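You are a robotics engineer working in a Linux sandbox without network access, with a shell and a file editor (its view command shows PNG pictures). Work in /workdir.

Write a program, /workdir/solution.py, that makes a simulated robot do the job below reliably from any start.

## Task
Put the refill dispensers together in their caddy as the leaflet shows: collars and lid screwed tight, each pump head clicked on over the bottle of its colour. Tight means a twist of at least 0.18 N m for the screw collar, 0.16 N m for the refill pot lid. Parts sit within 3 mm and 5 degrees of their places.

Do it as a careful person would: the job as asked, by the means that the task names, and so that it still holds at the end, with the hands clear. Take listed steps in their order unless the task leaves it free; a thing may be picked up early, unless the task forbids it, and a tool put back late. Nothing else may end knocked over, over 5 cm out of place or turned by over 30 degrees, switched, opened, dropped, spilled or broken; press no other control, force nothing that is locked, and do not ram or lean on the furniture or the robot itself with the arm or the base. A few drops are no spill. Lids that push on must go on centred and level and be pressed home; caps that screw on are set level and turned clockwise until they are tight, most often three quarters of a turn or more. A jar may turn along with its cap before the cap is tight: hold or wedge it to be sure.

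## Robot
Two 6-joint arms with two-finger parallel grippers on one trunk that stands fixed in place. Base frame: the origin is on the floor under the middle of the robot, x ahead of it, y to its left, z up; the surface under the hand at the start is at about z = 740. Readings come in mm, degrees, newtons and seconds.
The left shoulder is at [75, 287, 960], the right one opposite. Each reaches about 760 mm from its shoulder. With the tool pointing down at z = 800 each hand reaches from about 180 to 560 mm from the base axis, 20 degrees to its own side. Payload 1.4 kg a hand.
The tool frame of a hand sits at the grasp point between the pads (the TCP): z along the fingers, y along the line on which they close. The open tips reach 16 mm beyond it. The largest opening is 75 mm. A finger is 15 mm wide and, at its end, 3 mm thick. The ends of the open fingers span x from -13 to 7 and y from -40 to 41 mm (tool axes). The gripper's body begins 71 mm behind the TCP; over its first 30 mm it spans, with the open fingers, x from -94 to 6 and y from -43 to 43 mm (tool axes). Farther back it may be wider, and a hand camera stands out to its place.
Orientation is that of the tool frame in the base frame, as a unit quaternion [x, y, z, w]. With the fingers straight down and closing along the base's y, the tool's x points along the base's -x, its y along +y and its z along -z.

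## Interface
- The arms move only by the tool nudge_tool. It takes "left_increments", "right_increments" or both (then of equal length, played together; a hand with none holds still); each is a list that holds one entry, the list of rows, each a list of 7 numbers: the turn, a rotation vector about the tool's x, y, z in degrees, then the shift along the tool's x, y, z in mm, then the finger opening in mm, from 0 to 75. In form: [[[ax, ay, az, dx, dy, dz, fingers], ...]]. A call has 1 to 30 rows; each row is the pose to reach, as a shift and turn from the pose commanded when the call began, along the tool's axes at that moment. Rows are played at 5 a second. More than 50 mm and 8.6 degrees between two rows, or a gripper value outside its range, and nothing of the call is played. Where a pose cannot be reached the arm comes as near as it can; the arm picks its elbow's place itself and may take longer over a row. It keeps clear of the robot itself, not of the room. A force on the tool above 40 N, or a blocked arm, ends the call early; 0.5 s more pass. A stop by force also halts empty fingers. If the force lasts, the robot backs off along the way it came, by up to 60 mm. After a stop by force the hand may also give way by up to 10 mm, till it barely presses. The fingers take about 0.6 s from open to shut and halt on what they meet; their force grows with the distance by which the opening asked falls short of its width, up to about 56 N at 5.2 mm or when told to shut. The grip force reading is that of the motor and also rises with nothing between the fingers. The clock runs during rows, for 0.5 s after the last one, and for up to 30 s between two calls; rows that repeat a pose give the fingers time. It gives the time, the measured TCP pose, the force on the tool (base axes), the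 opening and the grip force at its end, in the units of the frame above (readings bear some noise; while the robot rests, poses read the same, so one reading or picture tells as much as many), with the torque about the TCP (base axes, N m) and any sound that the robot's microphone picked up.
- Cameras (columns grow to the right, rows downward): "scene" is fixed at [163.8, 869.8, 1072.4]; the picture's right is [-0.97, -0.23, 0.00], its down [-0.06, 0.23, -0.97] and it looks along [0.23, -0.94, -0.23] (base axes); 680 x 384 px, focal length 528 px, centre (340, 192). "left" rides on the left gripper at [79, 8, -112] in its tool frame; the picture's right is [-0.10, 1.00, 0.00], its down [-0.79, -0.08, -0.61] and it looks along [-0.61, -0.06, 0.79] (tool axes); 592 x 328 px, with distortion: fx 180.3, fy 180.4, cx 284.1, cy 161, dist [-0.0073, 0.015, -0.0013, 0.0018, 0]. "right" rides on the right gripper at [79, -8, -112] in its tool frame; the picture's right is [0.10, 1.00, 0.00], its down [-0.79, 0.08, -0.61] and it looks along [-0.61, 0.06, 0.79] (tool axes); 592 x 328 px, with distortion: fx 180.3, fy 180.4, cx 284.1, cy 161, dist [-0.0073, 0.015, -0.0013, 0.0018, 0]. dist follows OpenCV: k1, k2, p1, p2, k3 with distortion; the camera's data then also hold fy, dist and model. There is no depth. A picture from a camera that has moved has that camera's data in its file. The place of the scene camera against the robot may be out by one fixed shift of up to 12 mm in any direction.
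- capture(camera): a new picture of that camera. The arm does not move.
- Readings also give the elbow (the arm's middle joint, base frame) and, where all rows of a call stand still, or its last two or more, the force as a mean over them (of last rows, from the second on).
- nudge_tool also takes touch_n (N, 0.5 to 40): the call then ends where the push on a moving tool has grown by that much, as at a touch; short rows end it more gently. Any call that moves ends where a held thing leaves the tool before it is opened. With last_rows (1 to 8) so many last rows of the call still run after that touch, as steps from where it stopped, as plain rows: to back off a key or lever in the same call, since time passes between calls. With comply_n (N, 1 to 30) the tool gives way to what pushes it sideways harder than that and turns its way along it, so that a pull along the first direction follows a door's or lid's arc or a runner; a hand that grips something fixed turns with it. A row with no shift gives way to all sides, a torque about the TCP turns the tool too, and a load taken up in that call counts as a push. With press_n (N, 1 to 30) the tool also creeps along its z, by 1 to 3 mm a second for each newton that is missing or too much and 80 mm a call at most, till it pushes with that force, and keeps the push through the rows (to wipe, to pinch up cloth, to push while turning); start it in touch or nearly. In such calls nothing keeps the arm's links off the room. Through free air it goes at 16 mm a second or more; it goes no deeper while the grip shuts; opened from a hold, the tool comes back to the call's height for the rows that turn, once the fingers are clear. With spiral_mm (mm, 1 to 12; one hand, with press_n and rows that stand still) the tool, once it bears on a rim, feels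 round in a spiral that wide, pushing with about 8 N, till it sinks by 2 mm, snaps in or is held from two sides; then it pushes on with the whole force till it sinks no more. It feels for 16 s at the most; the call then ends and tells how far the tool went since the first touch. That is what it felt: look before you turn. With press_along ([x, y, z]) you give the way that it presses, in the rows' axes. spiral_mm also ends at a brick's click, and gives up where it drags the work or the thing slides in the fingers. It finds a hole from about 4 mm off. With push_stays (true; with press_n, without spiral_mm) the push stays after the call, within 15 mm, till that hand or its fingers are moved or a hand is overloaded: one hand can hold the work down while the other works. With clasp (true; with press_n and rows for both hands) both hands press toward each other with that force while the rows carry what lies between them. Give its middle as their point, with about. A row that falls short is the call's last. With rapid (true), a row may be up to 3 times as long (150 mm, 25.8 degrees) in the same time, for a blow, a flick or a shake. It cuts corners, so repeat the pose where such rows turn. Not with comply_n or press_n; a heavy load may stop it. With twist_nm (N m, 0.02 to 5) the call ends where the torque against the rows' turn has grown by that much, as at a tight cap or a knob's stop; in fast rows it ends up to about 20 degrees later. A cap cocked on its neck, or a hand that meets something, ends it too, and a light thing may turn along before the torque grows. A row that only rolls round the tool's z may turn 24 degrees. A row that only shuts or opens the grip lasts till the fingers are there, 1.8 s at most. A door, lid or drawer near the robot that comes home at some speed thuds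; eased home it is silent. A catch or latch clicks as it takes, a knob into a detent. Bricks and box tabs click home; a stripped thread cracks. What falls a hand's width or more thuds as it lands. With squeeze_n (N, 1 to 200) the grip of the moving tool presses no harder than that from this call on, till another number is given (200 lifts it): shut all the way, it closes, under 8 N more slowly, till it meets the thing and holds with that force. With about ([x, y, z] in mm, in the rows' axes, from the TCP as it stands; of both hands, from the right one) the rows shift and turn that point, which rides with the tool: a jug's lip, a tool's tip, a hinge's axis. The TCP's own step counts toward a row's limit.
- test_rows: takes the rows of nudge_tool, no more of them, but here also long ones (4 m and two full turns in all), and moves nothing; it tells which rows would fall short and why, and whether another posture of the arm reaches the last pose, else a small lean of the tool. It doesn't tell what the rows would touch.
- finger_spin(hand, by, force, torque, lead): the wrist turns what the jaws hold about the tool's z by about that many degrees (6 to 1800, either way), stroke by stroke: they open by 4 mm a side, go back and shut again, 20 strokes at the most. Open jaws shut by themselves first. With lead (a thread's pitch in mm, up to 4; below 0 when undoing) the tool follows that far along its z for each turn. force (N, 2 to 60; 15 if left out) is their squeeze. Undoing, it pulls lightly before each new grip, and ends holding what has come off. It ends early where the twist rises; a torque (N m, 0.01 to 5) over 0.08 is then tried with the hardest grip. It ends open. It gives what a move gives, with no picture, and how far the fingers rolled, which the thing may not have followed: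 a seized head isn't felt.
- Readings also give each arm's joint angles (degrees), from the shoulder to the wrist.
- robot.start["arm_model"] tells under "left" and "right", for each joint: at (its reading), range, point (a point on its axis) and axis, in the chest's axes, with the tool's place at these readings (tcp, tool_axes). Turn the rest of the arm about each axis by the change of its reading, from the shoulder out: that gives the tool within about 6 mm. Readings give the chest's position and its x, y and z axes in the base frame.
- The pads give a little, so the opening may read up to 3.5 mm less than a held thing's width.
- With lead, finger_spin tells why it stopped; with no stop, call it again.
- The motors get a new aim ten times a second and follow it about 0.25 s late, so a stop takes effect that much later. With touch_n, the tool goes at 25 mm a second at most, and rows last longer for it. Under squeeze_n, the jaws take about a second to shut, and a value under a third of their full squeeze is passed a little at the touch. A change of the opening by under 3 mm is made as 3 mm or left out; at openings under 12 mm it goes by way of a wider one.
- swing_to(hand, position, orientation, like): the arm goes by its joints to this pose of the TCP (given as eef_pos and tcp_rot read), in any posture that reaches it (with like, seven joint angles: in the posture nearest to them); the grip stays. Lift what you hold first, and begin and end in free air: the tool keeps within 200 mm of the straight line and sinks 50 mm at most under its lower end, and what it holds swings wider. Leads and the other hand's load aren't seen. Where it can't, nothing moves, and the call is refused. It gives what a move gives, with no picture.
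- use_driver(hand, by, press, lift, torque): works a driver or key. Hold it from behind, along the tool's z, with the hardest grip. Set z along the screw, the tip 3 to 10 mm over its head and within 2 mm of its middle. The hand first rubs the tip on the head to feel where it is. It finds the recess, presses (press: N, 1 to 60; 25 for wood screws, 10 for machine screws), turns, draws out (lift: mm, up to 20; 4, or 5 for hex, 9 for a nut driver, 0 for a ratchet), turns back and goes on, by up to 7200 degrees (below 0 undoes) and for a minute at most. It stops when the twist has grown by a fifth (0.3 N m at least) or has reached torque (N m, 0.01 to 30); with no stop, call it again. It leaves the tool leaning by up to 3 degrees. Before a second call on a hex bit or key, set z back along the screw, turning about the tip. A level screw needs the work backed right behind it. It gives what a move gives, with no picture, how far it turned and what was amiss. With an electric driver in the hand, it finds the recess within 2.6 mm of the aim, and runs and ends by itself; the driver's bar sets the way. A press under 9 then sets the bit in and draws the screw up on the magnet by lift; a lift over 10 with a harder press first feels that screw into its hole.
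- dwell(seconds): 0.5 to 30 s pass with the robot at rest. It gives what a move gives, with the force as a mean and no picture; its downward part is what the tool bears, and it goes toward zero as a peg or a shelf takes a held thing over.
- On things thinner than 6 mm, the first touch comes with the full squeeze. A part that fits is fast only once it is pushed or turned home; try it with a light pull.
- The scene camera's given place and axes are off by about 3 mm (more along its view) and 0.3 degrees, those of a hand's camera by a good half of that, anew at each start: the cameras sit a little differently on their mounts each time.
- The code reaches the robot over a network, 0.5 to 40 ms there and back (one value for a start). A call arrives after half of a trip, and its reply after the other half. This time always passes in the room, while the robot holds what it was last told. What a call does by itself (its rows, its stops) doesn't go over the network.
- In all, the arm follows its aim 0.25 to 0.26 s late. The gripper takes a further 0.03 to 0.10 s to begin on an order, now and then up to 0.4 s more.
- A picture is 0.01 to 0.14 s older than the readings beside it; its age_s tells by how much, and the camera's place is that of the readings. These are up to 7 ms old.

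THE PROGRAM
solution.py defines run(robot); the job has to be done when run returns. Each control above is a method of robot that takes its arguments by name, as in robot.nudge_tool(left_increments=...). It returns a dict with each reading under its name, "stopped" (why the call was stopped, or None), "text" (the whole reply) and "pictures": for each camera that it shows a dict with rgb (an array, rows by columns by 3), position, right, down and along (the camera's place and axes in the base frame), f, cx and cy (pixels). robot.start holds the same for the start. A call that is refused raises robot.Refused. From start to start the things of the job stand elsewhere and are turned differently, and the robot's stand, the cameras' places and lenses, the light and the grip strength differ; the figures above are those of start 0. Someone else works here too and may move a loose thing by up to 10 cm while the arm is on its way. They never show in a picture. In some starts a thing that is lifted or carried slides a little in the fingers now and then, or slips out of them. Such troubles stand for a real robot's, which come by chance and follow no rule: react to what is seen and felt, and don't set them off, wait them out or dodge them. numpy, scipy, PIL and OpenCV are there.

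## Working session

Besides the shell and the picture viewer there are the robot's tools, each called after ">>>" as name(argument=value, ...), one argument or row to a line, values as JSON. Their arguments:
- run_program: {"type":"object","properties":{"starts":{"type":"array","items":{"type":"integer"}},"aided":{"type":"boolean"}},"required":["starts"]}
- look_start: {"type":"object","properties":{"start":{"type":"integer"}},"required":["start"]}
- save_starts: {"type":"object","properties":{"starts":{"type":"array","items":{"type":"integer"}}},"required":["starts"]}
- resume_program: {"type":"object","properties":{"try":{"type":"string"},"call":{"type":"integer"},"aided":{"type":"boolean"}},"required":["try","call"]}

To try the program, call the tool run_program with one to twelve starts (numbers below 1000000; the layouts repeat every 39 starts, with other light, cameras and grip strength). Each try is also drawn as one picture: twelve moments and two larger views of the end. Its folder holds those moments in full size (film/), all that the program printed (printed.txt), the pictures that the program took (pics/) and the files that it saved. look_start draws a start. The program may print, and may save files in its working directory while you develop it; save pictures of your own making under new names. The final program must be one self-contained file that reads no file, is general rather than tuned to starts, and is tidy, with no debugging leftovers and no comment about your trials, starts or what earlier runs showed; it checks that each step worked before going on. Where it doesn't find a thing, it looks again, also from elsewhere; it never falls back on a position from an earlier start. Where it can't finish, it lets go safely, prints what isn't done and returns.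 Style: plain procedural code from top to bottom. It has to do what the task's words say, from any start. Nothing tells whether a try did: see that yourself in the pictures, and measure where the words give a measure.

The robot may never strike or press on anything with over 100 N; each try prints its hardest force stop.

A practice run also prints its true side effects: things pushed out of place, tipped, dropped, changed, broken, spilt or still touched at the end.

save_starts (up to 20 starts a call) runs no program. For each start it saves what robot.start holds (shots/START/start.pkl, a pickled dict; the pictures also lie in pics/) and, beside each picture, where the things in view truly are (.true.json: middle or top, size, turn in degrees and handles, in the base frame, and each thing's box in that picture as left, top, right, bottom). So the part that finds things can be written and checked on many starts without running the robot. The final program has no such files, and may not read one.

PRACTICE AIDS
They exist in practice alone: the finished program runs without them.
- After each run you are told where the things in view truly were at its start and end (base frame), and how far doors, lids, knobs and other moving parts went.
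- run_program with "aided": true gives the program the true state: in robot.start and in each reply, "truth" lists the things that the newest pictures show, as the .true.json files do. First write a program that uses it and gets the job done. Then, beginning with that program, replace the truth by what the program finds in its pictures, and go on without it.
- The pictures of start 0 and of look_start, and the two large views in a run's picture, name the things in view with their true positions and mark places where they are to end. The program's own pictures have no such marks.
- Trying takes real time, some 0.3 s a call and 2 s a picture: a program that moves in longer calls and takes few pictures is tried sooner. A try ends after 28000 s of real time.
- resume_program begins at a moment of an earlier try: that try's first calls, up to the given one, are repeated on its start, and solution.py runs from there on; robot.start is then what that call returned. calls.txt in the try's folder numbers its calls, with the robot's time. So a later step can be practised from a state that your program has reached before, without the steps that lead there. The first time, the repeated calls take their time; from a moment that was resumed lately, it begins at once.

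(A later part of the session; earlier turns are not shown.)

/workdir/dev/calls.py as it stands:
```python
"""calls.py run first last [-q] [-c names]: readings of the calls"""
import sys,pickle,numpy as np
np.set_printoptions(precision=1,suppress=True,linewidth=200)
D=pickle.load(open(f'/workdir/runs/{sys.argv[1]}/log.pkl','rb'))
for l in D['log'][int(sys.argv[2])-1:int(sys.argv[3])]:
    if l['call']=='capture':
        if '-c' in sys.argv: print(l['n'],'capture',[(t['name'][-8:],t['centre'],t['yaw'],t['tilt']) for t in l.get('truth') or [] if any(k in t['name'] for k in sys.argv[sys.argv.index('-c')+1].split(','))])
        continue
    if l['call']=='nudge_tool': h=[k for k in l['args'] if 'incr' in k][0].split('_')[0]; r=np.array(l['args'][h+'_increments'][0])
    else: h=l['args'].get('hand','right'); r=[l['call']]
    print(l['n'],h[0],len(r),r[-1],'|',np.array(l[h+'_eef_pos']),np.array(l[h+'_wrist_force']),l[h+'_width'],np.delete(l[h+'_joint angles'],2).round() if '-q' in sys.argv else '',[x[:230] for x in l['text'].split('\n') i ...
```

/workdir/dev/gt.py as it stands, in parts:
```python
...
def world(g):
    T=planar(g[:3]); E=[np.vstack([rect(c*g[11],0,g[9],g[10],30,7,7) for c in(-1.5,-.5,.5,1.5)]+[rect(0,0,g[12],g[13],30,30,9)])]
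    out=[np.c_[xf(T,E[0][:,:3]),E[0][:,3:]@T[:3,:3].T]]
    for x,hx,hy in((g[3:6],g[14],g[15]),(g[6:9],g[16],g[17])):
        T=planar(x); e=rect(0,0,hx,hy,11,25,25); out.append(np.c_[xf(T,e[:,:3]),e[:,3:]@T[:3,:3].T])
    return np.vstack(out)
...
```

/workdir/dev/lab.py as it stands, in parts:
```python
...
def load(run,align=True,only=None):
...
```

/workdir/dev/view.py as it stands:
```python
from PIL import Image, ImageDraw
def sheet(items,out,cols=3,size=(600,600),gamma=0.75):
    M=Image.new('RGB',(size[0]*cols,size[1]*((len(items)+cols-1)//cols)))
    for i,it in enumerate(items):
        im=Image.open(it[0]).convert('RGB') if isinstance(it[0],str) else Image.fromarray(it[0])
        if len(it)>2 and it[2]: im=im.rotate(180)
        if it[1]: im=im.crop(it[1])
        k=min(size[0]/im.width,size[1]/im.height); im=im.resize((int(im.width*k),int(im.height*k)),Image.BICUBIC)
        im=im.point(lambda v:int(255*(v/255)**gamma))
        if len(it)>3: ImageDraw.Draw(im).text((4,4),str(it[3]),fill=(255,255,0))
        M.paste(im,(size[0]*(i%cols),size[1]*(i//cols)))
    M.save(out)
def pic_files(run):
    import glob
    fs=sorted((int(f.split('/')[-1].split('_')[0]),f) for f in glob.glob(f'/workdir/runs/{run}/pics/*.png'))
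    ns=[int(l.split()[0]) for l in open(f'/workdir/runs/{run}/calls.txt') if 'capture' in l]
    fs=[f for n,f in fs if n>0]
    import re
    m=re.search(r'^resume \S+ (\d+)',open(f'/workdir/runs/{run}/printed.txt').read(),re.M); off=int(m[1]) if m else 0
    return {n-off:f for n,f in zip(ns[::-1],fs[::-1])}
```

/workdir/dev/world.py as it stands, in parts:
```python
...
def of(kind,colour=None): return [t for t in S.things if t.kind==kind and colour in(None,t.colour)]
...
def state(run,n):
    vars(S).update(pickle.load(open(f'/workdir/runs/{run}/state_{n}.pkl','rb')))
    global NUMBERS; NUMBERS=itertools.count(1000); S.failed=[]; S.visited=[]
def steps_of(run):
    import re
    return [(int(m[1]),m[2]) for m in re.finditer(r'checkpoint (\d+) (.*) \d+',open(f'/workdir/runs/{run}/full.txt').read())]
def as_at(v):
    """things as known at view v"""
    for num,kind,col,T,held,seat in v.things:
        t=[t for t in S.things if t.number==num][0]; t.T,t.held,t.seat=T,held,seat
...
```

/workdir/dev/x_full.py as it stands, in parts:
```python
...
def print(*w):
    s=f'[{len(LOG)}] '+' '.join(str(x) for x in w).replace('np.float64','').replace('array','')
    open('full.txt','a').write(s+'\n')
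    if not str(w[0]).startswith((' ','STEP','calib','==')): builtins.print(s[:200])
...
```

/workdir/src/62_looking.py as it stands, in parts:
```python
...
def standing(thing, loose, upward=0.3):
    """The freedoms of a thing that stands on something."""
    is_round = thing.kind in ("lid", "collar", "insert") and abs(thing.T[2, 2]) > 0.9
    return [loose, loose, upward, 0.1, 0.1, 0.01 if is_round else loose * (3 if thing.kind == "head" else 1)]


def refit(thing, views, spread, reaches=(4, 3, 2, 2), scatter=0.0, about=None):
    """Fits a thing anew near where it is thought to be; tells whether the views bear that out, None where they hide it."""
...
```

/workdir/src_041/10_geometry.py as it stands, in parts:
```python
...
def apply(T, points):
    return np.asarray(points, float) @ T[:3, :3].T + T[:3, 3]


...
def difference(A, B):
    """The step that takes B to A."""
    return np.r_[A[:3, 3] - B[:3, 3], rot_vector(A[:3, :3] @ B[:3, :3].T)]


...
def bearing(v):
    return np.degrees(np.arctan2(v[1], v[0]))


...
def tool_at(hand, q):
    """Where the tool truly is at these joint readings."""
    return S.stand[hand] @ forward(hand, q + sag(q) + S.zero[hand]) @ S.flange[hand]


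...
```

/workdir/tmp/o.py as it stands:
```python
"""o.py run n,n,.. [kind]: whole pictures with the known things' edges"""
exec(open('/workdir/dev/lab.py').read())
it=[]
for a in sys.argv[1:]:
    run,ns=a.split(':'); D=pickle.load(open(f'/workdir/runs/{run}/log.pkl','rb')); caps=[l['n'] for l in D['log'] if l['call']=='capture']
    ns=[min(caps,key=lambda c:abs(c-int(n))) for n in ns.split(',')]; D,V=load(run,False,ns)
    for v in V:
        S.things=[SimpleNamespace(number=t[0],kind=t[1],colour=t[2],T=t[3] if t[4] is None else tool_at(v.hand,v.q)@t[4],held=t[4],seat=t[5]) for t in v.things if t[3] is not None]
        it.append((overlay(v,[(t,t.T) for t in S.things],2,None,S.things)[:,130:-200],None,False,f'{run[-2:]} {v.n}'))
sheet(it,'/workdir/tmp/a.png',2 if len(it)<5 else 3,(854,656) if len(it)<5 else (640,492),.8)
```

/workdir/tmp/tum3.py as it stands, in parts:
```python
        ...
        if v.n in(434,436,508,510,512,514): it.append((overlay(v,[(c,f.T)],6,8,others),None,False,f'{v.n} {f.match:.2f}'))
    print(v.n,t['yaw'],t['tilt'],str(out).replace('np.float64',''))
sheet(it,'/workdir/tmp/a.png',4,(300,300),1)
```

```bash
cd /workdir; sed -n '/^\[28\]/,/^\[108\]/p' runs/047_start16/full.txt | grep -v "refit" | cut -c1-110 | head -24; echo; sed -n '/^\[6[89][0-9]\]/,$p' runs/041_start43/full.txt | grep -v "refit\|^ \[\|stroke\|tighten" | cut -c1-190 | head -48
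```

```text
[28]   shut 30.1 [-0.92 -1.35  3.58 -0.03 -0.06 -0.1 ]
[30]   load collar 51 0.82 0.024 [ 0.03  0.08  0.06 -0.01  0.01  0.  ] 30.1
[34]   load collar 51 0.84 0.018 [0.03 0.02 0.01 0.02 0.02 0.  ] 30.1
[37]   load collar 51 0.88 0.02 [ 0.04  0.03 -0.01  0.01  0.01  0.  ] 30.1
[38]   hover [ 0.18  0.07 98.77 -0.08 -0.13  0.05]
[40]   touch [ 1.58 -2.01 95.53 -0.52 -0.48 -0.09]
[41]   wiggle [ 0.01 -0.19 93.13  0.09  0.11 -0.02]
[42]   wiggle [ 0.07 -0.89 92.85  0.06  0.25 -0.03]
[46]   load collar 51 0.84 0.017 [0.02 0.01 0.02 0.01 0.02 0.  ] 30.1
[49]   load collar 51 0.85 0.023 [ 0.    0.02 -0.04  0.01  0.   -0.  ] 30.1
[50]   hover [ 0.55 -0.02 98.2   0.15  0.24  0.11]
[52]   touch [ 0.3   0.36 93.13 -0.05  0.08  0.13]
[53]   wiggle [ 0.19  1.04 92.89  0.27  0.16  0.11]
[54]   wiggle [ 0.37  0.86 92.93  0.41  0.23  0.05]
[58]   load collar 51 0.84 0.02 [0.05 0.03 0.02 0.01 0.02 0.  ] 30.1
[61]   load collar 51 0.88 0.023 [-0.02 -0.   -0.02  0.    0.   -0.  ] 30.1
[62]   hover [ 0.48  0.28 98.34  0.07  0.07 -0.05]
[64]   touch [ 2.87 -2.51 96.79 -0.75 -0.64 -0.03]
[65]   wiggle [ 2.29 -1.93 96.58 -0.46 -0.31  0.04]
[66]   wiggle [ 2.04 -2.08 96.77 -0.36 -0.23 -0.12]
[70]   load collar 51 0.83 0.018 [-0.01 -0.    0.02  0.01  0.02  0.  ] 30.1
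[73]   load collar 51 0.85 0.023 [-0.01  0.   -0.02  0.01 -0.   -0.  ] 30.1
[75]   hover [ 0.32  0.24 97.83  0.12 -0.12  0.07]
[77]   touch [ 1.1  -1.78 96.01 -0.52 -0.37  0.02]

[680]   load head 41 0.77 -0.026 [-0.03 -0.07 -0.02  0.01  0.04 -0.13] 16.4
[683]   hover [ -0.54  -0.18 124.4   -0.15   0.13  -0.02]
[685]   touch [ -0.13   0.27 120.23  -0.1    0.09  -0.05]
[686]   wiggle [ -0.69  -0.25 118.92  -0.25   0.25   0.04]
[687]   press 8 [ -1.31  -0.1  116.79   0.02   0.26  -0.02] False
[688]   press 13 [ -2.02  -0.59 114.55   0.03   0.36  -0.13] False
[689]   press 17 [ -3.19  -0.7  110.02  -0.27   0.61  -0.05] True
[693]   seat True [ 0.2   0.5   0.49 -0.39 -0.36 -2.43]
[693] == checkpoint 693 the pink head on its bottle 75
[693] STEP the pink head on its bottle
[696]   find head pink [(0.87, 0.85, [312.0, -385.0], 0), (0.57, 0.77, [304.0, -386.0], 90), (0.56, 0.77, [322.0, -381.0], 90)]
[696]  plan head pink [ 312.25 -385.34  749.  ] 0 16 52 66 [((10.9), 'right', (65, (-15.0), 0), (65, (-15.0), 0), ([316.33,  43.68, 868.17]), 0)]
[705] the pink head on its bottle: something is in the way
[712]   find head pink [(0.7, 0.81, [312.0, -385.0], 0), (0.63, 0.78, [304.0, -386.0], 90), (0.41, 0.77, [320.0, -380.0], 90)]
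[712]  plan head pink [ 312.31 -385.11  749.  ] 0 17 50 66 [((13.9), 'right', (65, (-15.0), 0), (65, (-15.0), 0), ([315.66,  42.79, 868.19]), 0)]
[722]   shut 16.4 [-2.2   0.11  9.22 -0.23 -0.81  5.41]
[724]   load head 54 0.78 0.059 [  0.69  -0.28 -13.27  -0.21  -0.     0.17] 16.4
[729]   load head 56 0.59 0.027 [ 0.07 -0.5  -0.03 -0.09 -0.1   0.02] 16.4
[731]   load head 53 0.51 0.035 [ 0.17  0.02 -0.02 -0.03 -0.08  0.05] 16.4
[734]   hover [  0.22   0.26 124.97   0.06  -0.08   0.13]
[736]   touch [ -1.61  -0.4  117.9    0.01   0.43  -0.15]
[737]   wiggle [ -4.72  -1.97 111.04  -0.83   1.56   0.1 ]
[738]   press 8 [ -8.47  -2.38 107.11  -0.28   2.18  -0.12] False
[742]   seat False [0. 0. 0. 0. 0. 0.]
[745]   seat False [0. 0. 0. 0. 0. 0.]
[747]   seat False [0. 0. 0. 0. 0. 0.]
[747] the pink head on its bottle: it does not sit in its place
[753]   find head pink []
[753]   find head pink [(0.47, 0.72, [486.0, -66.0], 90), (0.44, 0.61, [484.0, -75.0], 0), (0.37, 0.72, [484.0, -84.0], 90)]
[757]   find head pink [(0.68, 0.75, [475.0, -80.0], 90), (0.55, 0.71, [483.0, -75.0], 0), (0.42, 0.72, [487.0, -67.0], 90)]
[757]  plan head pink [482.52 -75.18 748.99] 90 125 6 66 [((26.8), 'right', (346.5, (97.5), 0), (346.5, (97.5), 0), ([400.5 , -97.79, 748.99]), 90)]
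[768]   shut 34.0 [ 1.8  -1.05  4.39 -0.14  0.35 -0.88]
[770]   load head 80 0.75 -0.007 [-0.34  0.02 -0.21 -0.04 -0.02  0.12] 34.0
[772]   load head 80 0.7 -0.018 [-0.04  0.02 -0.01 -0.   -0.03  0.02] 34.0
[778]   find head pink [(0.78, 0.78, [402.0, -97.0], 90), (0.4, 0.73, [406.0, -90.0], 0), (0.38, 0.77, [404.0, -81.0], 90)]
[778]   find head pink [(0.78, 0.78, [402.0, -97.0], 90), (0.4, 0.73, [406.0, -90.0], 0), (0.38, 0.77, [404.0, -81.0], 90)]
[782]   find head pink [(0.72, 0.79, [402.0, -98.0], 90), (0.44, 0.68, [405.0, -90.0], 0), (0.4, 0.71, [406.0, -81.0], 90)]
[782]  plan head pink [406.07 -90.08 748.99] 90 150 19 66 [((17.5), 'left', (346.5, (52.5), 0), (346.5, (45.0), 0), ([ 405., -210.,  748.]), 0)]
[794]   shut 34.2 [-2.31  0.22  2.62 -0.87 -0.15  0.33]
[796]   load head 64 0.79 0.021 [-0.08 -0.13  0.01  0.03 -0.01  0.2 ] 34.2
[799]   load head 63 0.92 -0.019 [-0.02  0.13 -0.24 -0.06  0.01  0.03] 34.2
[807]   find head pink [(0.77, 0.92, [402.0, -212.0], 0), (0.6, 0.86, [409.0, -207.0], 90), (0.58, 0.86, [393.0, -211.0], 90)]
[807]  plan head pink [ 401.88 -211.64  757.  ] 0 -4 68 66 [((1.9), 'right', (270, (0.0), 0), (270, (0.0), 0), ([315.6 ,  42.13, 868.5 ]), 0)]
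[818]   shut 16.8 [-2.57 -1.29  1.99  0.04 -0.11  2.11]
[820]   load head 43 0.93 0.011 [ 0.25  0.1  -0.07  0.03  0.01  0.06] 16.8
[824]   load head 44 0.71 -0.021 [-0.18  0.34 -0.12 -0.    0.06  0.09] 16.8
[826]   load head 43 0.69 -0.021 [-0.06  0.06 -0.04 -0.01  0.02  0.06] 16.8
[829]   hover [ -0.33  -0.41 124.81  -0.06   0.06   0.32]
```

```bash
cd /workdir; export OMP_NUM_THREADS=1 OPENBLAS_NUM_THREADS=1; python3 dev/calls.py 041_start43 697 738 | cut -c1-170 | grep -v capture | head -32; rm -f tmp/a.png; python3 tmp/o.py 041_start43:700,716,722,724,729,731
```

```text
697 r 25 [ 11.8  11.  -99.3  15.   -3.6  27.2  35. ] | [ 320.9 -376.7  802.6] [ 0.9  0.1 -0.4] 34.8  
699 r 6 [-0.5  0.3  1.2 -7.7  3.1 33.4 35. ] | [ 319.7 -375.8  769. ] [-0.1  0.   0.8] 34.8  
701 r 6 [ 0.  -0.1 -0.4 -1.4  0.8 12.  35. ] | [ 319.3 -376.6  762.6] [-1.3  0.7  7.1] 34.8  
702 r 3 [-0.  -0.2  0.  -0.6  0.1  0.1 35. ] | [ 319.3 -376.7  762.6] [-3.2  0.8  8. ] 34.8  
703 r 3 [-0.1 -0.2 -0.1 -0.9  1.   2.3 35. ] | [ 319.4 -376.9  762.4] [0.1 1.7 8.8] 34.8  
704 r 3 [-0.3 -0.   0.2 -0.   1.8  0.8 35. ] | [ 319.1 -377.   762.4] [-0.5  2.1  8. ] 34.8  
705 r 3 [-0.2 -0.3 -0.1 -0.1  1.1  0.7 35. ] | [ 319.1 -377.   762.3] [0.6 3.2 9.4] 34.8  
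706 r 3 [ 0.7  1.  -0.1  2.2 -4.8 -9.4 35. ] | [ 319.1 -376.2  763.2] [ 0.3 -0.6  1.4] 34.8  
707 r 9 [ -0.1   0.1  -0.   11.2  -1.3 -49.2  35. ] | [ 317.4 -376.5  809.4] [ 0.7  0.1 -1.3] 34.8  
708 r 30 [  -2.1  -29.    -5.6 -380.4   71.4 -189.1   75. ] | [310.6  42.5 909.3] [1.4 0.4 1. ] 74.8  
710 r 30 [ 26.3  -1.2 101.1 425.2 -71.1 -62.5  75. ] | [ 355.9 -385.1  853.8] [-0.4  0.7  2.1] 74.8  
711 r 1 [ 0.  0.  0.  0.  0.  0. 75.] | [ 355.9 -385.   853.8] [0.2 0.9 1.4] 74.8  
713 r 26 [   1.1   19.7 -100.7   47.2   -2.7   38.2   35. ] | [ 321.7 -376.4  803.1] [-1.2 -0.1  0.2] 34.8  
715 r 6 [-0.5  0.3  1.2 -7.5  3.5 33.4 35. ] | [ 318.8 -375.8  769.3] [-1.3 -1.2 -0.3] 34.8  
717 r 6 [ 0.1 -0.1 -0.6 -2.   0.7 11.8 35. ] | [ 318.8 -376.4  760.2] [-0.2 -0.1  4.8] 34.8  
718 r 2 [-0.  -0.4  0.1 -0.7 -0.   0.3 35. ] | [ 318.4 -377.2  760.3] [-0.1  0.3  3.3] 34.8  
719 r 2 [ 0.2 -0.1 -0.  -0.5 -0.6  0.9 35. ] | [ 318.5 -377.3  760.2] [ 0.1 -0.3  5. ] 34.8  
720 r 2 [-0.1 -0.1 -0.  -0.3  0.5  0.7 35. ] | [ 318.5 -377.4  760.1] [-0.7  0.4  5.5] 34.8  
721 r 2 [-0.   0.7  0.4  2.8 -0.4 -4.8  0. ] | [ 313.8 -378.1  761.1] [-0.5  0.1  1.6] 16.4  
723 r 5 [  0.   -0.    0.    5.6  -0.7 -24.1   0. ] | [ 318.2 -377.6  781.9] [ 0.1  0.  -1.6] 16.4  
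725 r 30 [  17.7   -2.1  -76.9 -381.9   69.5 -242.8    0. ] | [310.2  54.8 935.9] [-1.8 -3.6  0. ] 16.4  
726 r 2 [0. 0. 0. 0. 0. 0. 0.] | [310.4  54.8 935.9] [-1.2 -2.5 -0.3] 16.4  
728 r 3 [-0.   0.1  0.2  0.4 -1.4  0.2  0. ] | [311.   56.4 935.1] [-1.1 -3.5 -0.9] 16.4  
730 r 10 [-0.2 -0.2 -0.5 -7.4  0.1 19.9  0. ] | [308.9  57.3 915.5] [-0.3 -0.9  0.5] 16.4  
732 r 3 [-0.1 -0.1  0.9  2.9  1.1  4.3  0. ] | [310.4  55.8 910.5] [-1.1 -2.5 -0.3] 16.4  
733 r 2 [ 1.1  0.1  0.3  1.9 -2.4 -6.7  0. ] | [311.6  58.1 913.3] [-0.8 -0.1 -0.7] 16.4  
734 r 2 [-0.4 -0.  -0.3 -0.5  2.3  1.9  0. ] | [311.4  56.5 911.6] [0.1 1.7 1. ] 16.4  
735 r 5 [-0.6  0.  -0.2 -3.9 -0.1  9.2  0. ] | [310.3  56.5 906.5] [1.1 0.5 0.6] 16.4  
736 r 3 [-0.4 -0.7 -0.3 -2.3  1.3  1.7  0. ] | [309.1  56.6 904.5] [ 0.  -0.1 -0.2] 16.4  
737 r 24 [-0.4 -0.5 -0.1 -2.2  1.2  3.2  0. ] | [306.7  55.5 897.6] [0.9 1.9 0.1] 16.4  
738 r 8 [ -2.4  -3.   -0.5 -15.8  10.5  17.6   0. ] | [302.6  55.4 893.7] [2.6 2.2 5.4] 16.4  
```

View /workdir/tmp/a.png

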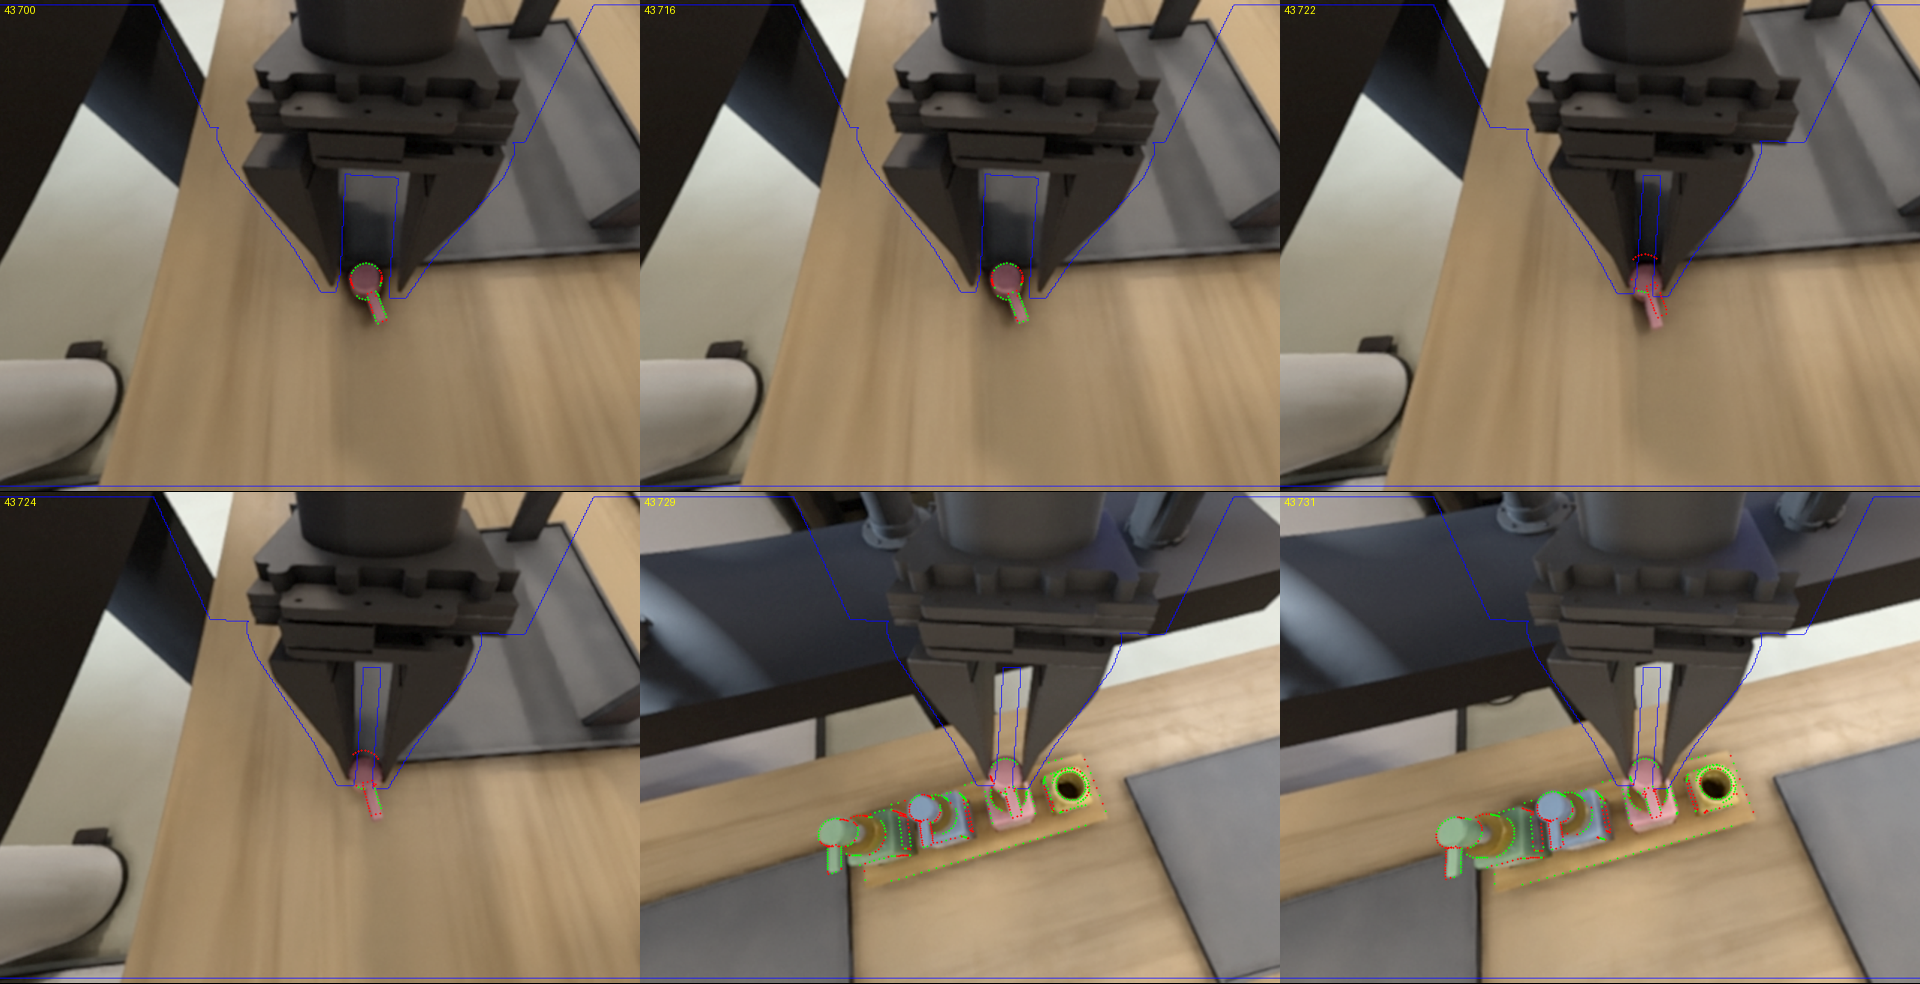

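```bash
cd /workdir; grep "^\[72[24]\]" runs/041_start43/full.txt | cut -c1-120; python3 - <<'EOF'
import glob,re,numpy as np,collections
C=collections.Counter(); sh=[]; pr=collections.defaultdict(list)
for f in sorted(glob.glob('/workdir/runs/03[789]*/full.txt')+glob.glob('/workdir/runs/041*/full.txt')):
    L=open(f).read().splitlines(); step=''
    for i,l in enumerate(L):
        if ' STEP ' in l: step=l
        if '  touch' in l and 'head' in step: top=float(l.split('[')[2].split()[2])
        if '  press' in l:
            force=int(l.split('press')[1].split()[0]); z=float(l.split('[')[2].split()[2]); last='  press' not in L[i+1]
            pr[force,l.endswith('True')].append(top-z)
            if last: C[force,l.endswith('True'),'seat' in ''.join(L[i+1:i+6]) and 'load' not in ''.join(L[i+1:i+3])]+=1
        if '  shut' in l and re.search('head|collar|lid',step):
            v=[float(x) for x in l.split('[')[2].strip(']').split()]; m=re.search(r'refit (\w+) (\d+) ([\d.]+)',L[i-1])
            if v[2]>5.5 or m and float(m[3])<0.56: sh.append((f.split('/')[-2],l.split()[0],m and m.group(1,2,3),v[:3]))
print(C)
for k in sorted(pr): print(k,len(pr[k]),np.percentile(pr[k],[0,5,50,95,100]).round(1))
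for s in sh: print(*s)
EOF
```

```text
[722]   refit head 41 0.63 0.004 [-0.96 -2.55 -0.01  0.   -0.   -5.66]
[722]   shut 16.4 [-2.2   0.11  9.22 -0.23 -0.81  5.41]
[724]   load head 54 0.78 0.059 [  0.69  -0.28 -13.27  -0.21  -0.     0.17] 16.4
Counter({(17, True, True): 131, (8, False, False): 16, (21, True, True): 2, (21, False, False): 2, (13, True, True): 1, (8, False, True): 1})
(8, False) 153 [ 0.4  0.9  2.9  3.8 10.8]
(13, False) 135 [2.8 4.3 5.2 6.4 7. ]
(13, True) 1 [8. 8. 8. 8. 8.]
(17, False) 4 [3.7 3.7 4.9 6.3 6.3]
(17, True) 131 [ 7.9  8.5  9.6 10.7 11.8]
(21, False) 2 [4.6 4.6 4.6 4.7 4.7]
(21, True) 2 [10.1 10.1 10.2 10.2 10.2]
037_start12 [350] ('collar', '47', '0.51') [-0.71, -1.13, -0.71]
037_start45 [344] ('collar', '49', '0.5') [1.37, -0.59, 1.53]
037_start45 [422] ('collar', '48', '0.36') [0.14, 0.01, 0.23]
037_start67 [690] ('head', '65', '0.91') [1.75, 1.3, 7.51]
037_start93 [468] ('collar', '45', '0.54') [-0.49, -0.52, 0.18]
038_start24 [319] ('collar', '48', '0.49') [-0.26, 0.9, -0.62]
038_start27 [515] ('head', '0', '0.0') [0.26, -0.04, 0.46]
038_start31 [629] ('head', '5', '0.29') [0.84, -0.06, 1.64]
038_start50 [630] ('head', '64', '0.79') [-3.48, 1.69, 6.17]
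039_start32 [593] ('head', '44', '0.92') [0.65, -0.06, 9.93]
039_start36 [320] ('collar', '48', '0.45') [-1.53, -0.01, 0.15]
039_start36 [385] ('collar', '47', '0.53') [-0.3, 1.46, 0.3]
039_start36 [603] ('head', '52', '0.92') [-2.07, 0.83, 6.79]
039_start38 [313] ('collar', '48', '0.46') [-0.07, -0.86, -0.36]
039_start38 [454] ('collar', '49', '0.96') [-3.42, -0.77, 6.09]
039_start68 [660] ('head', '49', '0.86') [-4.74, 2.92, 7.59]
041_start15 [493] ('collar', '41', '0.48') [0.1, -1.09, -0.01]
041_start16 [395] ('collar', '0', '0.0') [3.37, 0.26, 1.85]
041_start28 [405] ('collar', '39', '0.48') [-0.58, 1.13, 2.61]
041_start28 [629] ('head', '51', '0.71') [-2.03, 0.69, 5.51]
041_start34 [672] ('collar', '47', '0.47') [0.66, 0.53, 0.73]
041_start34 [737] ('collar', '46', '0.51') [-1.02, 0.22, -1.0]
041_start38 [321] ('collar', '46', '0.51') [-0.65, -1.1, 0.38]
041_start43 [334] ('collar', '47', '0.39') [-1.25, 0.0, 1.53]
041_start43 [722] ('head', '41', '0.63') [-2.2, 0.11, 9.22]
041_start47 [321] ('collar', '48', '0.41') [1.69, 0.03, 0.99]
```

```bash
cd /workdir; export OMP_NUM_THREADS=1 OPENBLAS_NUM_THREADS=1; cat > tmp/sh.py <<'EOF'
exec(open('/workdir/dev/lab.py').read()); exec(open('/workdir/dev/world.py').read())
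import re
out=[]
def note(*a): out.append(a)
for f in sorted(glob.glob('/workdir/runs/039*/full.txt')+glob.glob('/workdir/runs/041*/full.txt'))[int(sys.argv[1])::2]:
    run=f.split('/')[-2]; L=open(f).read().splitlines(); ns=[int(l.split()[0].strip('[]')) for l,p in zip(L[1:],L) if '  shut' in l and 'refit head' in p]
    if not ns: continue
    D,V=load(run,False,ns); state(run,steps_of(run)[2][0])
    for v in V:
        r=[]
        for sc in(1.5,5):
            as_at(v); c=min(of('head'),key=lambda t:np.linalg.norm(t.T[:3,3]-tool_at(v.hand,v.q)[:3,3])); T0=c.T
            ok=refit(c,[v],standing(c,1.5),scatter=sc); r.append((ok,out[-1][3],c.T))
        d=difference(r[1][2],r[0][2])
        if np.abs(d[:2]).max()>0.8: print(run,v.n,r[0][:2],r[1][:2],d)
    print('.',end='')
EOF
(python3 tmp/sh.py 0 > tmp/o1.txt & python3 tmp/sh.py 1 > tmp/o2.txt; wait; cat tmp/o1.txt tmp/o2.txt | sed 's/np.float64//g'); sed -n '/STEP the pink head/,$p' runs/041_start26/full.txt | grep "plan\|drag\|: " | cut -c1-170 | head -24
```

```text
..039_start35 594 (True, (0.57)) (True, (0.73)) [ 4.71  0.56  0.41 -0.01 -0.02 11.3 ]
........039_start68 660 (True, (0.86)) (True, (0.89)) [-1.52  0.95 -0.01  0.    0.01  4.18]
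..041_start28 629 (True, (0.71)) (True, (0.72)) [ 0.29  1.01 -0.26  0.   -0.   -0.11]
...041_start46 675 (True, (0.85)) (True, (0.87)) [-2.48 -3.47 -0.08 -0.01  0.   -3.92]
..[755]  plan head pink [ 518.55 -346.03  748.99] 90 8 2 61 [((29.1), 'right', (193.5, (97.5), 0), (193.5, (97.5), 0), ([ 435.  , -246.  ,  756.99]), 90)]
[779]  plan head pink [ 435.86 -254.09  756.99] 90 4 25 61 [((15.8), 'right', (193.5, (52.5), 0), (193.5, (45.0), 0), ([ 405., -375.,  740.]), 0)]
[804]  plan head pink [ 384.54 -353.36  748.99] 90 -124 5 61 [((27.2), 'right', (166.5, (-82.5), 0), (166.5, (-82.5), 0), ([ 375.  , -459.  ,  748.99]), 90)]
[812] the pink head on its bottle: the fingers shut to 17 mm instead of 35 mm
[823]  plan head pink [ 391.83 -346.72  748.99] 90 -121 0 61 []
[823]  drag 3.071791424311405 right [[  -0.12    0.7     0.7   399.64]
[838]  plan head pink [ 377.03 -342.47  748.99] 90 -137 0 61 []
[838]  drag 3.071720310548334 right [[  -0.38    0.65    0.65  392.84]
[851]  plan head pink [ 373.   -344.39  748.99] 90 -142 0 61 []
[851]  drag 2.8077187985227114 right [[  -0.62   -0.56    0.56  376.53]
[865]  plan head pink [ 355.75 -322.81  748.99] 90 -176 0 61 []
[865]  drag 2.8089024643604885 right [[  -0.57   -0.58    0.58  366.1 ]
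[878]  plan head pink [ 349.92 -314.95  748.99] 90 168 0 61 []
[878]  drag 2.838120180460026 right [[  -0.54   -0.59    0.59  364.22]
[891]  plan head pink [ 344.37 -312.05  748.99] 90 163 0 61 []
[891]  drag 2.883455654189934 right [[  -0.54   -0.6     0.6   359.56]
[899] the pink head on its bottle: no grip takes it there
[910]  plan head pink [ 340.94 -308.7   748.99] 90 157 0 61 []
[910]  drag 3.1787132644050327 right [[  -0.47    0.62    0.62  354.42]
[925]  plan head pink [ 334.5  -314.34  748.99] 90 160 16 61 [((27.0), 'right', (166.5, (-90.0), 0), (166.5, (-82.5), 0), ([ 375.  , -459.  ,  748.99]), 90)]
[948]  plan head pink [ 375.43 -455.48  748.99] 90 -174 11 61 [((16.0), 'right', (346.5, (52.5), 0), (346.5, (45.0), 0), ([ 405., -375.,  740.]), 0)]
[971]  plan head pink [ 404.03 -374.25  749.  ] 0 27 76 61 [((0.8), 'right', (278, (7.5), 0), (278, (7.5), 0), ([312.7 ,  35.98, 867.58]), 0)]
[1009]  plan lid gold [418.58 291.41 756.  ] 0 -3 186 24 [((1.3), 'left', (0, (-7.5), 0), (300, (-7.5), 0), ([314.82,  99.29, 799.03]), 1)]Traceback (most recent call last):
  File "/workdir/tmp/sh.py", line 12, in <module>
    as_at(v); c=min(of('head'),key=lambda t:np.linalg.norm(t.T[:3,3]-tool_at(v.hand,v.q)[:3,3])); T0=c.T
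                ~~~^^^^^^^^^^^^^^^^^^^^^^^^^^^^^^^^^^^^^^^^^^^^^^^^^^^^^^^^^^^^^^^^^^^^^^^^^^^^^
  File "/workdir/tmp/sh.py", line 12, in <lambda>
    as_at(v); c=min(of('head'),key=lambda t:np.linalg.norm(t.T[:3,3]-tool_at(v.hand,v.q)[:3,3])); T0=c.T
                                                           ~~~^^^^^^
TypeError: 'NoneType' object is not subscriptable
```

```bash
cd /workdir; export OMP_NUM_THREADS=1 OPENBLAS_NUM_THREADS=1; sed -i "s/c=min(of('head'),/c=min(things_of('head'),/" tmp/sh.py; sed -n '/^\[779\]/,/^\[812\]/p' runs/041_start26/full.txt | grep -v "find" | cut -c1-130; python3 dev/calls.py 041_start26 789 800 | cut -c1-150 | grep -v capture; python3 - <<'EOF'
import pickle
D=pickle.load(open('/workdir/runs/041_start26/log.pkl','rb'))
for l in D['log'][776:812]:
    if l['call']=='capture': print(l['n'],[(t['centre'],t['yaw'],t['tilt']) for t in l['truth'] if t['name']=='pump head' and t['centre'][2]<830])
EOF
rm -f tmp/a.png; python3 tmp/o.py 041_start26:785,789,791,793
```

```text
[779]  plan head pink [ 435.86 -254.09  756.99] 90 4 25 61 [((15.8), 'right', (193.5, (52.5), 0), (193.5, (45.0), 0), ([ 405., -37
[782]   refit head 78 0.67 0.049 [ 0.28  0.29  0.01  0.   -0.   -3.01]
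[782]   refit head 78 0.67 0.052 [ 0.   -0.05  0.01  0.   -0.    0.32]
[784]   refit head 74 0.68 -0.011 [ 0.26  0.37 -0.   -0.   -0.   -2.72]
[784]   refit head 152 0.63 0.023 [-0.12 -0.23 -0.01  0.   -0.    1.42]
[789]   refit head 72 0.67 0.015 [  4.14  -2.53   0.01  -0.     0.   -13.34]
[789]   shut 34.3 [-4.6   4.13  0.82 -7.86 -0.45 10.85]
[791]   load head 71 0.64 -0.03 [ 0.28  0.35  0.02 -0.01  0.01 -0.03] 34.3
[794]   load head 71 0.68 -0.07 [-0.35 -0.41  0.15 -0.07  0.12  0.04] 34.3
[804]  plan head pink [ 384.54 -353.36  748.99] 90 -124 5 61 [((27.2), 'right', (166.5, (-82.5), 0), (166.5, (-82.5), 0), ([ 375. 
[806]   refit head 73 0.77 0.002 [-0.08  0.48 -0.    0.   -0.    0.99]
[806]   refit head 73 0.78 -0.001 [-0.04 -0.05 -0.   -0.   -0.   -0.1 ]
[808]   refit head 73 0.78 -0.007 [-0.13  0.04 -0.   -0.   -0.   -0.27]
[808]   refit head 146 0.79 -0.004 [ 0.07 -0.03 -0.03 -0.   -0.    0.1 ]
[812] the pink head on its bottle: the fingers shut to 17 mm instead of 35 mm
790 r 5 [ -0.   -0.   -0.   15.1  -2.7 -19.6   0. ] | [ 431.2 -264.2  785.5] [ 0.   0.1 -0.8] 34.3  
792 r 30 [  6.6 -84.4 -50.5 -71.5 -39.8 -85.5   0. ] | [ 388.2 -369.9  819.7] [-2.5 -1.6  0.8] 34.3  
793 r 5 [-0.   0.   0.  30.  11.6 32.   0. ] | [ 388.6 -370.1  773.6] [0.3 0.8 0.7] 34.3  
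795 r 8 [ 0.1 -0.  -0.1 10.8  3.8  9.3  0. ] | [ 388.2 -369.2  759. ] [ 1.  -0.6  1.8] 34.3  
796 r 3 [-0.3  0.9 -0.2  2.8 -0.3  0.5  0. ] | [ 386.5 -368.9  757.7] [-1.1 -0.3  1.4] 34.3  
797 r 2 [ 0.   0.   0.   0.   0.   0.  46.3] | [ 386.4 -369.1  757.3] [0.9 0.4 0.5] 46.4  
798 r 10 [ -0.2  -0.2   0.2 -41.2 -14.2 -43.1  46.3] | [ 385.7 -368.7  814.6] [-0.4 -0.2 -1.1] 46.4  
799 r 14 [-25.7  29.4 -22.1  -4.   -8.6 -16.5  75. ] | [ 378.4 -365.8  833.8] [-1.7  1.4 -0.8] 75.0  
777 [([423.0, -260.0, 755.0], 1.0, 90)]
779 [([423.0, -260.0, 755.0], 1.0, 90)]
782 [([423.0, -260.0, 755.0], 1.0, 90)]
784 [([423.0, -260.0, 755.0], 1.0, 90)]
789 [([427.0, -264.0, 757.0], -10.0, 90)]
791 [([426.0, -264.0, 777.0], -10.0, 90)]
794 [([390.0, -375.0, 776.0], 127.0, 8)]
800 [([367.0, -352.0, 747.0], -123.0, 90)]
802 [([367.0, -352.0, 747.0], -123.0, 90)]
804 [([367.0, -352.0, 747.0], -123.0, 90)]
806 [([367.0, -352.0, 747.0], -123.0, 90)]
808 [([367.0, -352.0, 747.0], -123.0, 90)]
```

View /workdir/tmp/a.png

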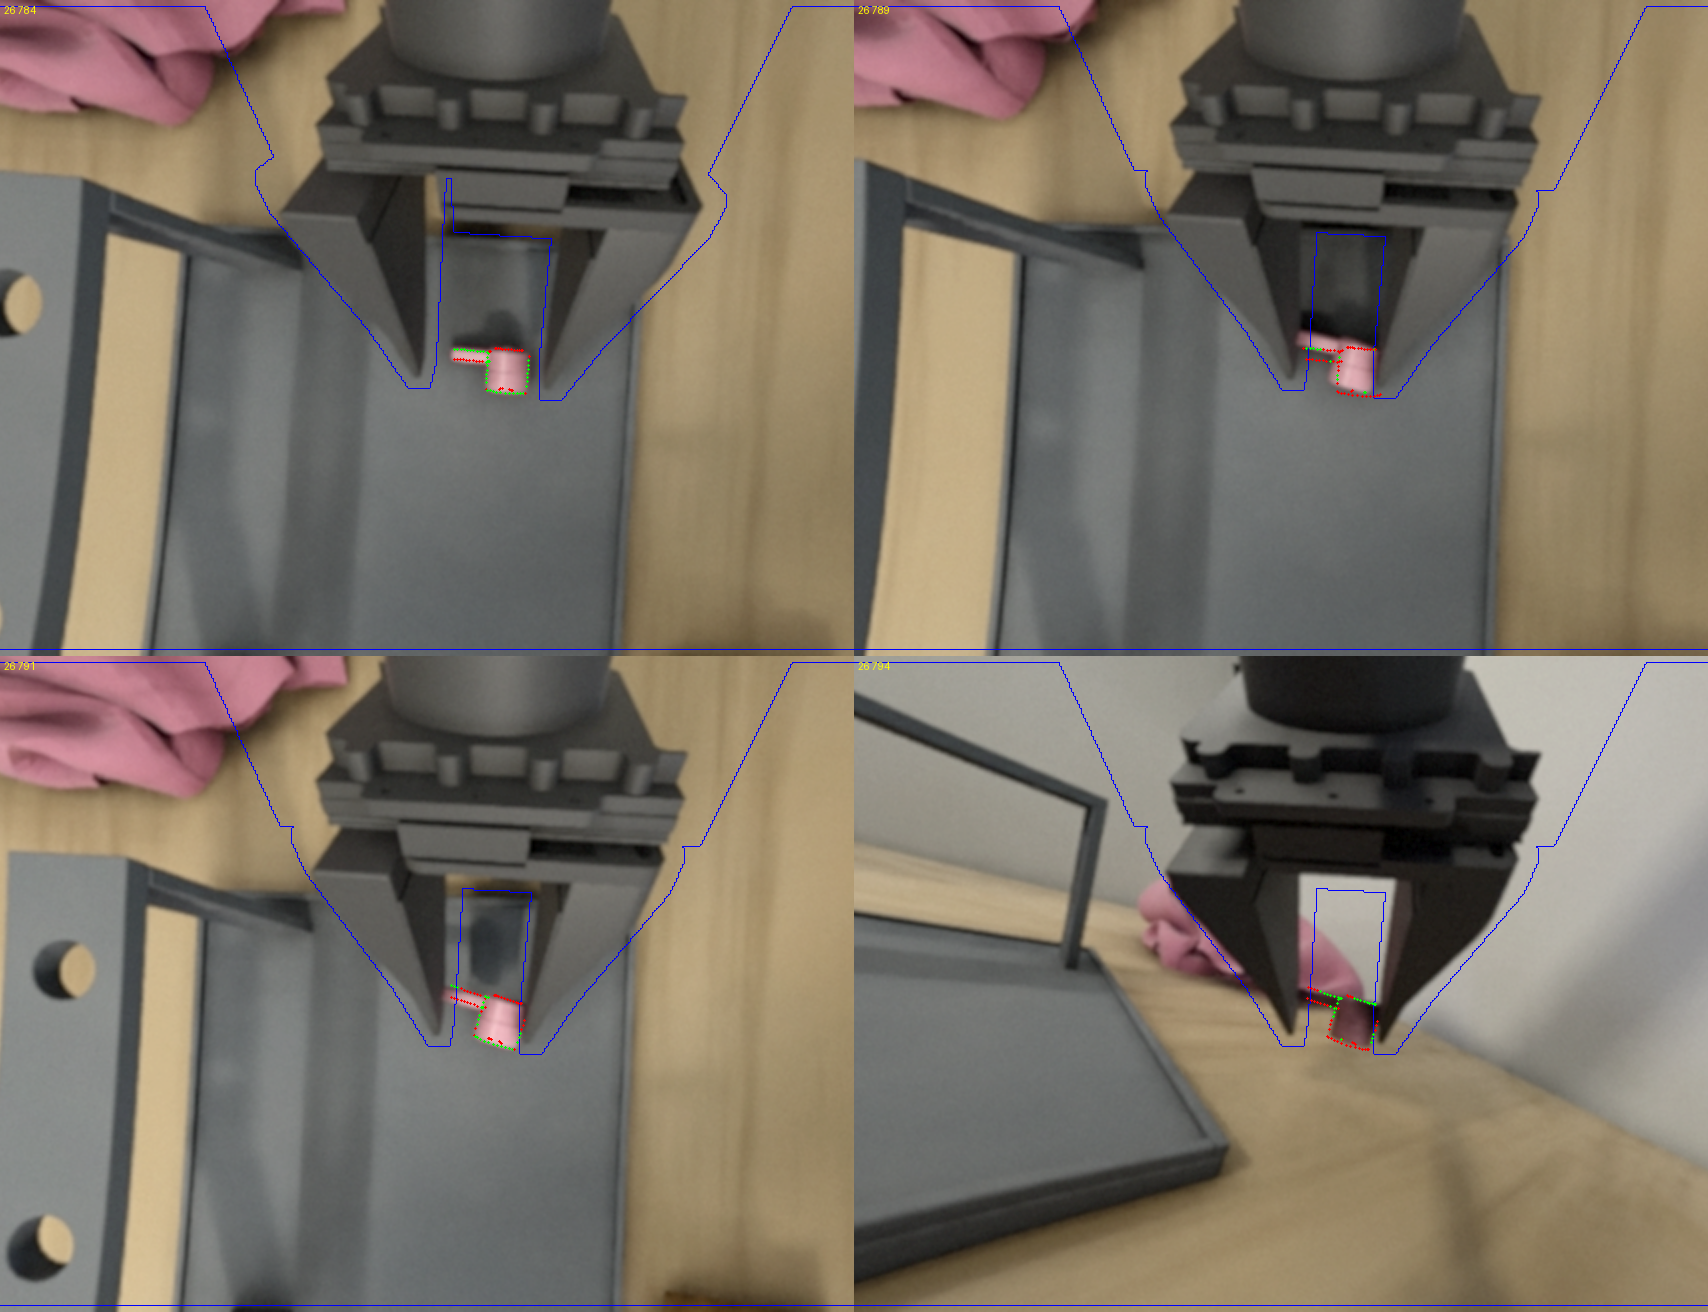

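```bash
cd /workdir; export OMP_NUM_THREADS=1 OPENBLAS_NUM_THREADS=1; python3 - <<'EOF'
s=open('/workdir/tmp/sh.py').read()
s=s.replace("        if np.abs(d[:2]).max()>0.8: print(run,v.n,r[0][:2],r[1][:2],d)","""        if np.abs(d[:2]).max()>0.8:
            pl=[l for l in D['log'] if l['call']=='capture' and l['n']<v.n][-1]; near=lambda L:min([t for t in L if t['name']=='pump head'],key=lambda t:np.linalg.norm(np.subtract(t['centre'],T0[:3,3])))
            a,b=near(pl['truth']),near(v.truth); Tp=[t[3] for t in pl['things'] if t[0]==c.number][0]; bc=lambda T:np.r_[apply(T,[0,-8.5,9])[:2],bearing(T[:,0])]
            print(run,v.n,'true',np.r_[np.subtract(b['centre'],a['centre'])[:2],b['yaw']-a['yaw']],[(x[1],(bc(x[2])-bc(Tp)).round(1).tolist()) for x in r])""")
s=s.replace("glob.glob('/workdir/runs/039*/full.txt')","glob.glob('/workdir/runs/03[789]*/full.txt')").replace("    print('.',end='')\n","")
open('/workdir/tmp/sh.py','w').write(s)
EOF
(python3 tmp/sh.py 0 > tmp/o1.txt 2>&1 & python3 tmp/sh.py 1 > tmp/o2.txt 2>&1; wait; cat tmp/o1.txt tmp/o2.txt | sed 's/np.float64//g' | cut -c1-200)
```

```text
037_start11 640 true [0. 0. 0.] [((0.8), [-0.4, 0.2, 0.1]), ((0.81), [0.6, 0.3, 0.4])]
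037_start67 653 true [0. 1. 0.] [((0.75), [-0.1, 0.5, -3.1]), ((0.75), [1.4, 0.5, 0.3])]
039_start35 594 true [1. 0. 4.] [((0.57), [1.8, 1.4, -6.0]), ((0.73), [5.9, 0.4, 5.3])]
041_start26 688 true [-3.  1. -2.] [((0.67), [-2.2, 1.2, -0.8]), ((0.69), [-1.9, 3.1, -1.3])]
041_start43 722 true [-6. -5. -7.] [((0.63), [-7.3, -1.8, -5.2]), ((0.86), [-6.8, -5.0, -5.0])]
041_start47 587 true [-3. -2. 16.] [((0.93), [-2.1, 0.7, -1.5]), ((0.93), [-4.1, 0.7, -1.2])]
039_start68 660 true [0. 1. 1.] [((0.86), [1.8, 2.3, 0.5]), ((0.89), [0.5, 2.7, 4.7])]
041_start28 629 true [-2.  1.  0.] [((0.71), [0.4, 6.2, 4.6]), ((0.72), [0.7, 7.2, 4.5])]
041_start46 675 true [ 2. -1.  0.] [((0.85), [1.5, -1.9, 0.9]), ((0.87), [-1.3, -4.9, -3.0])]
```

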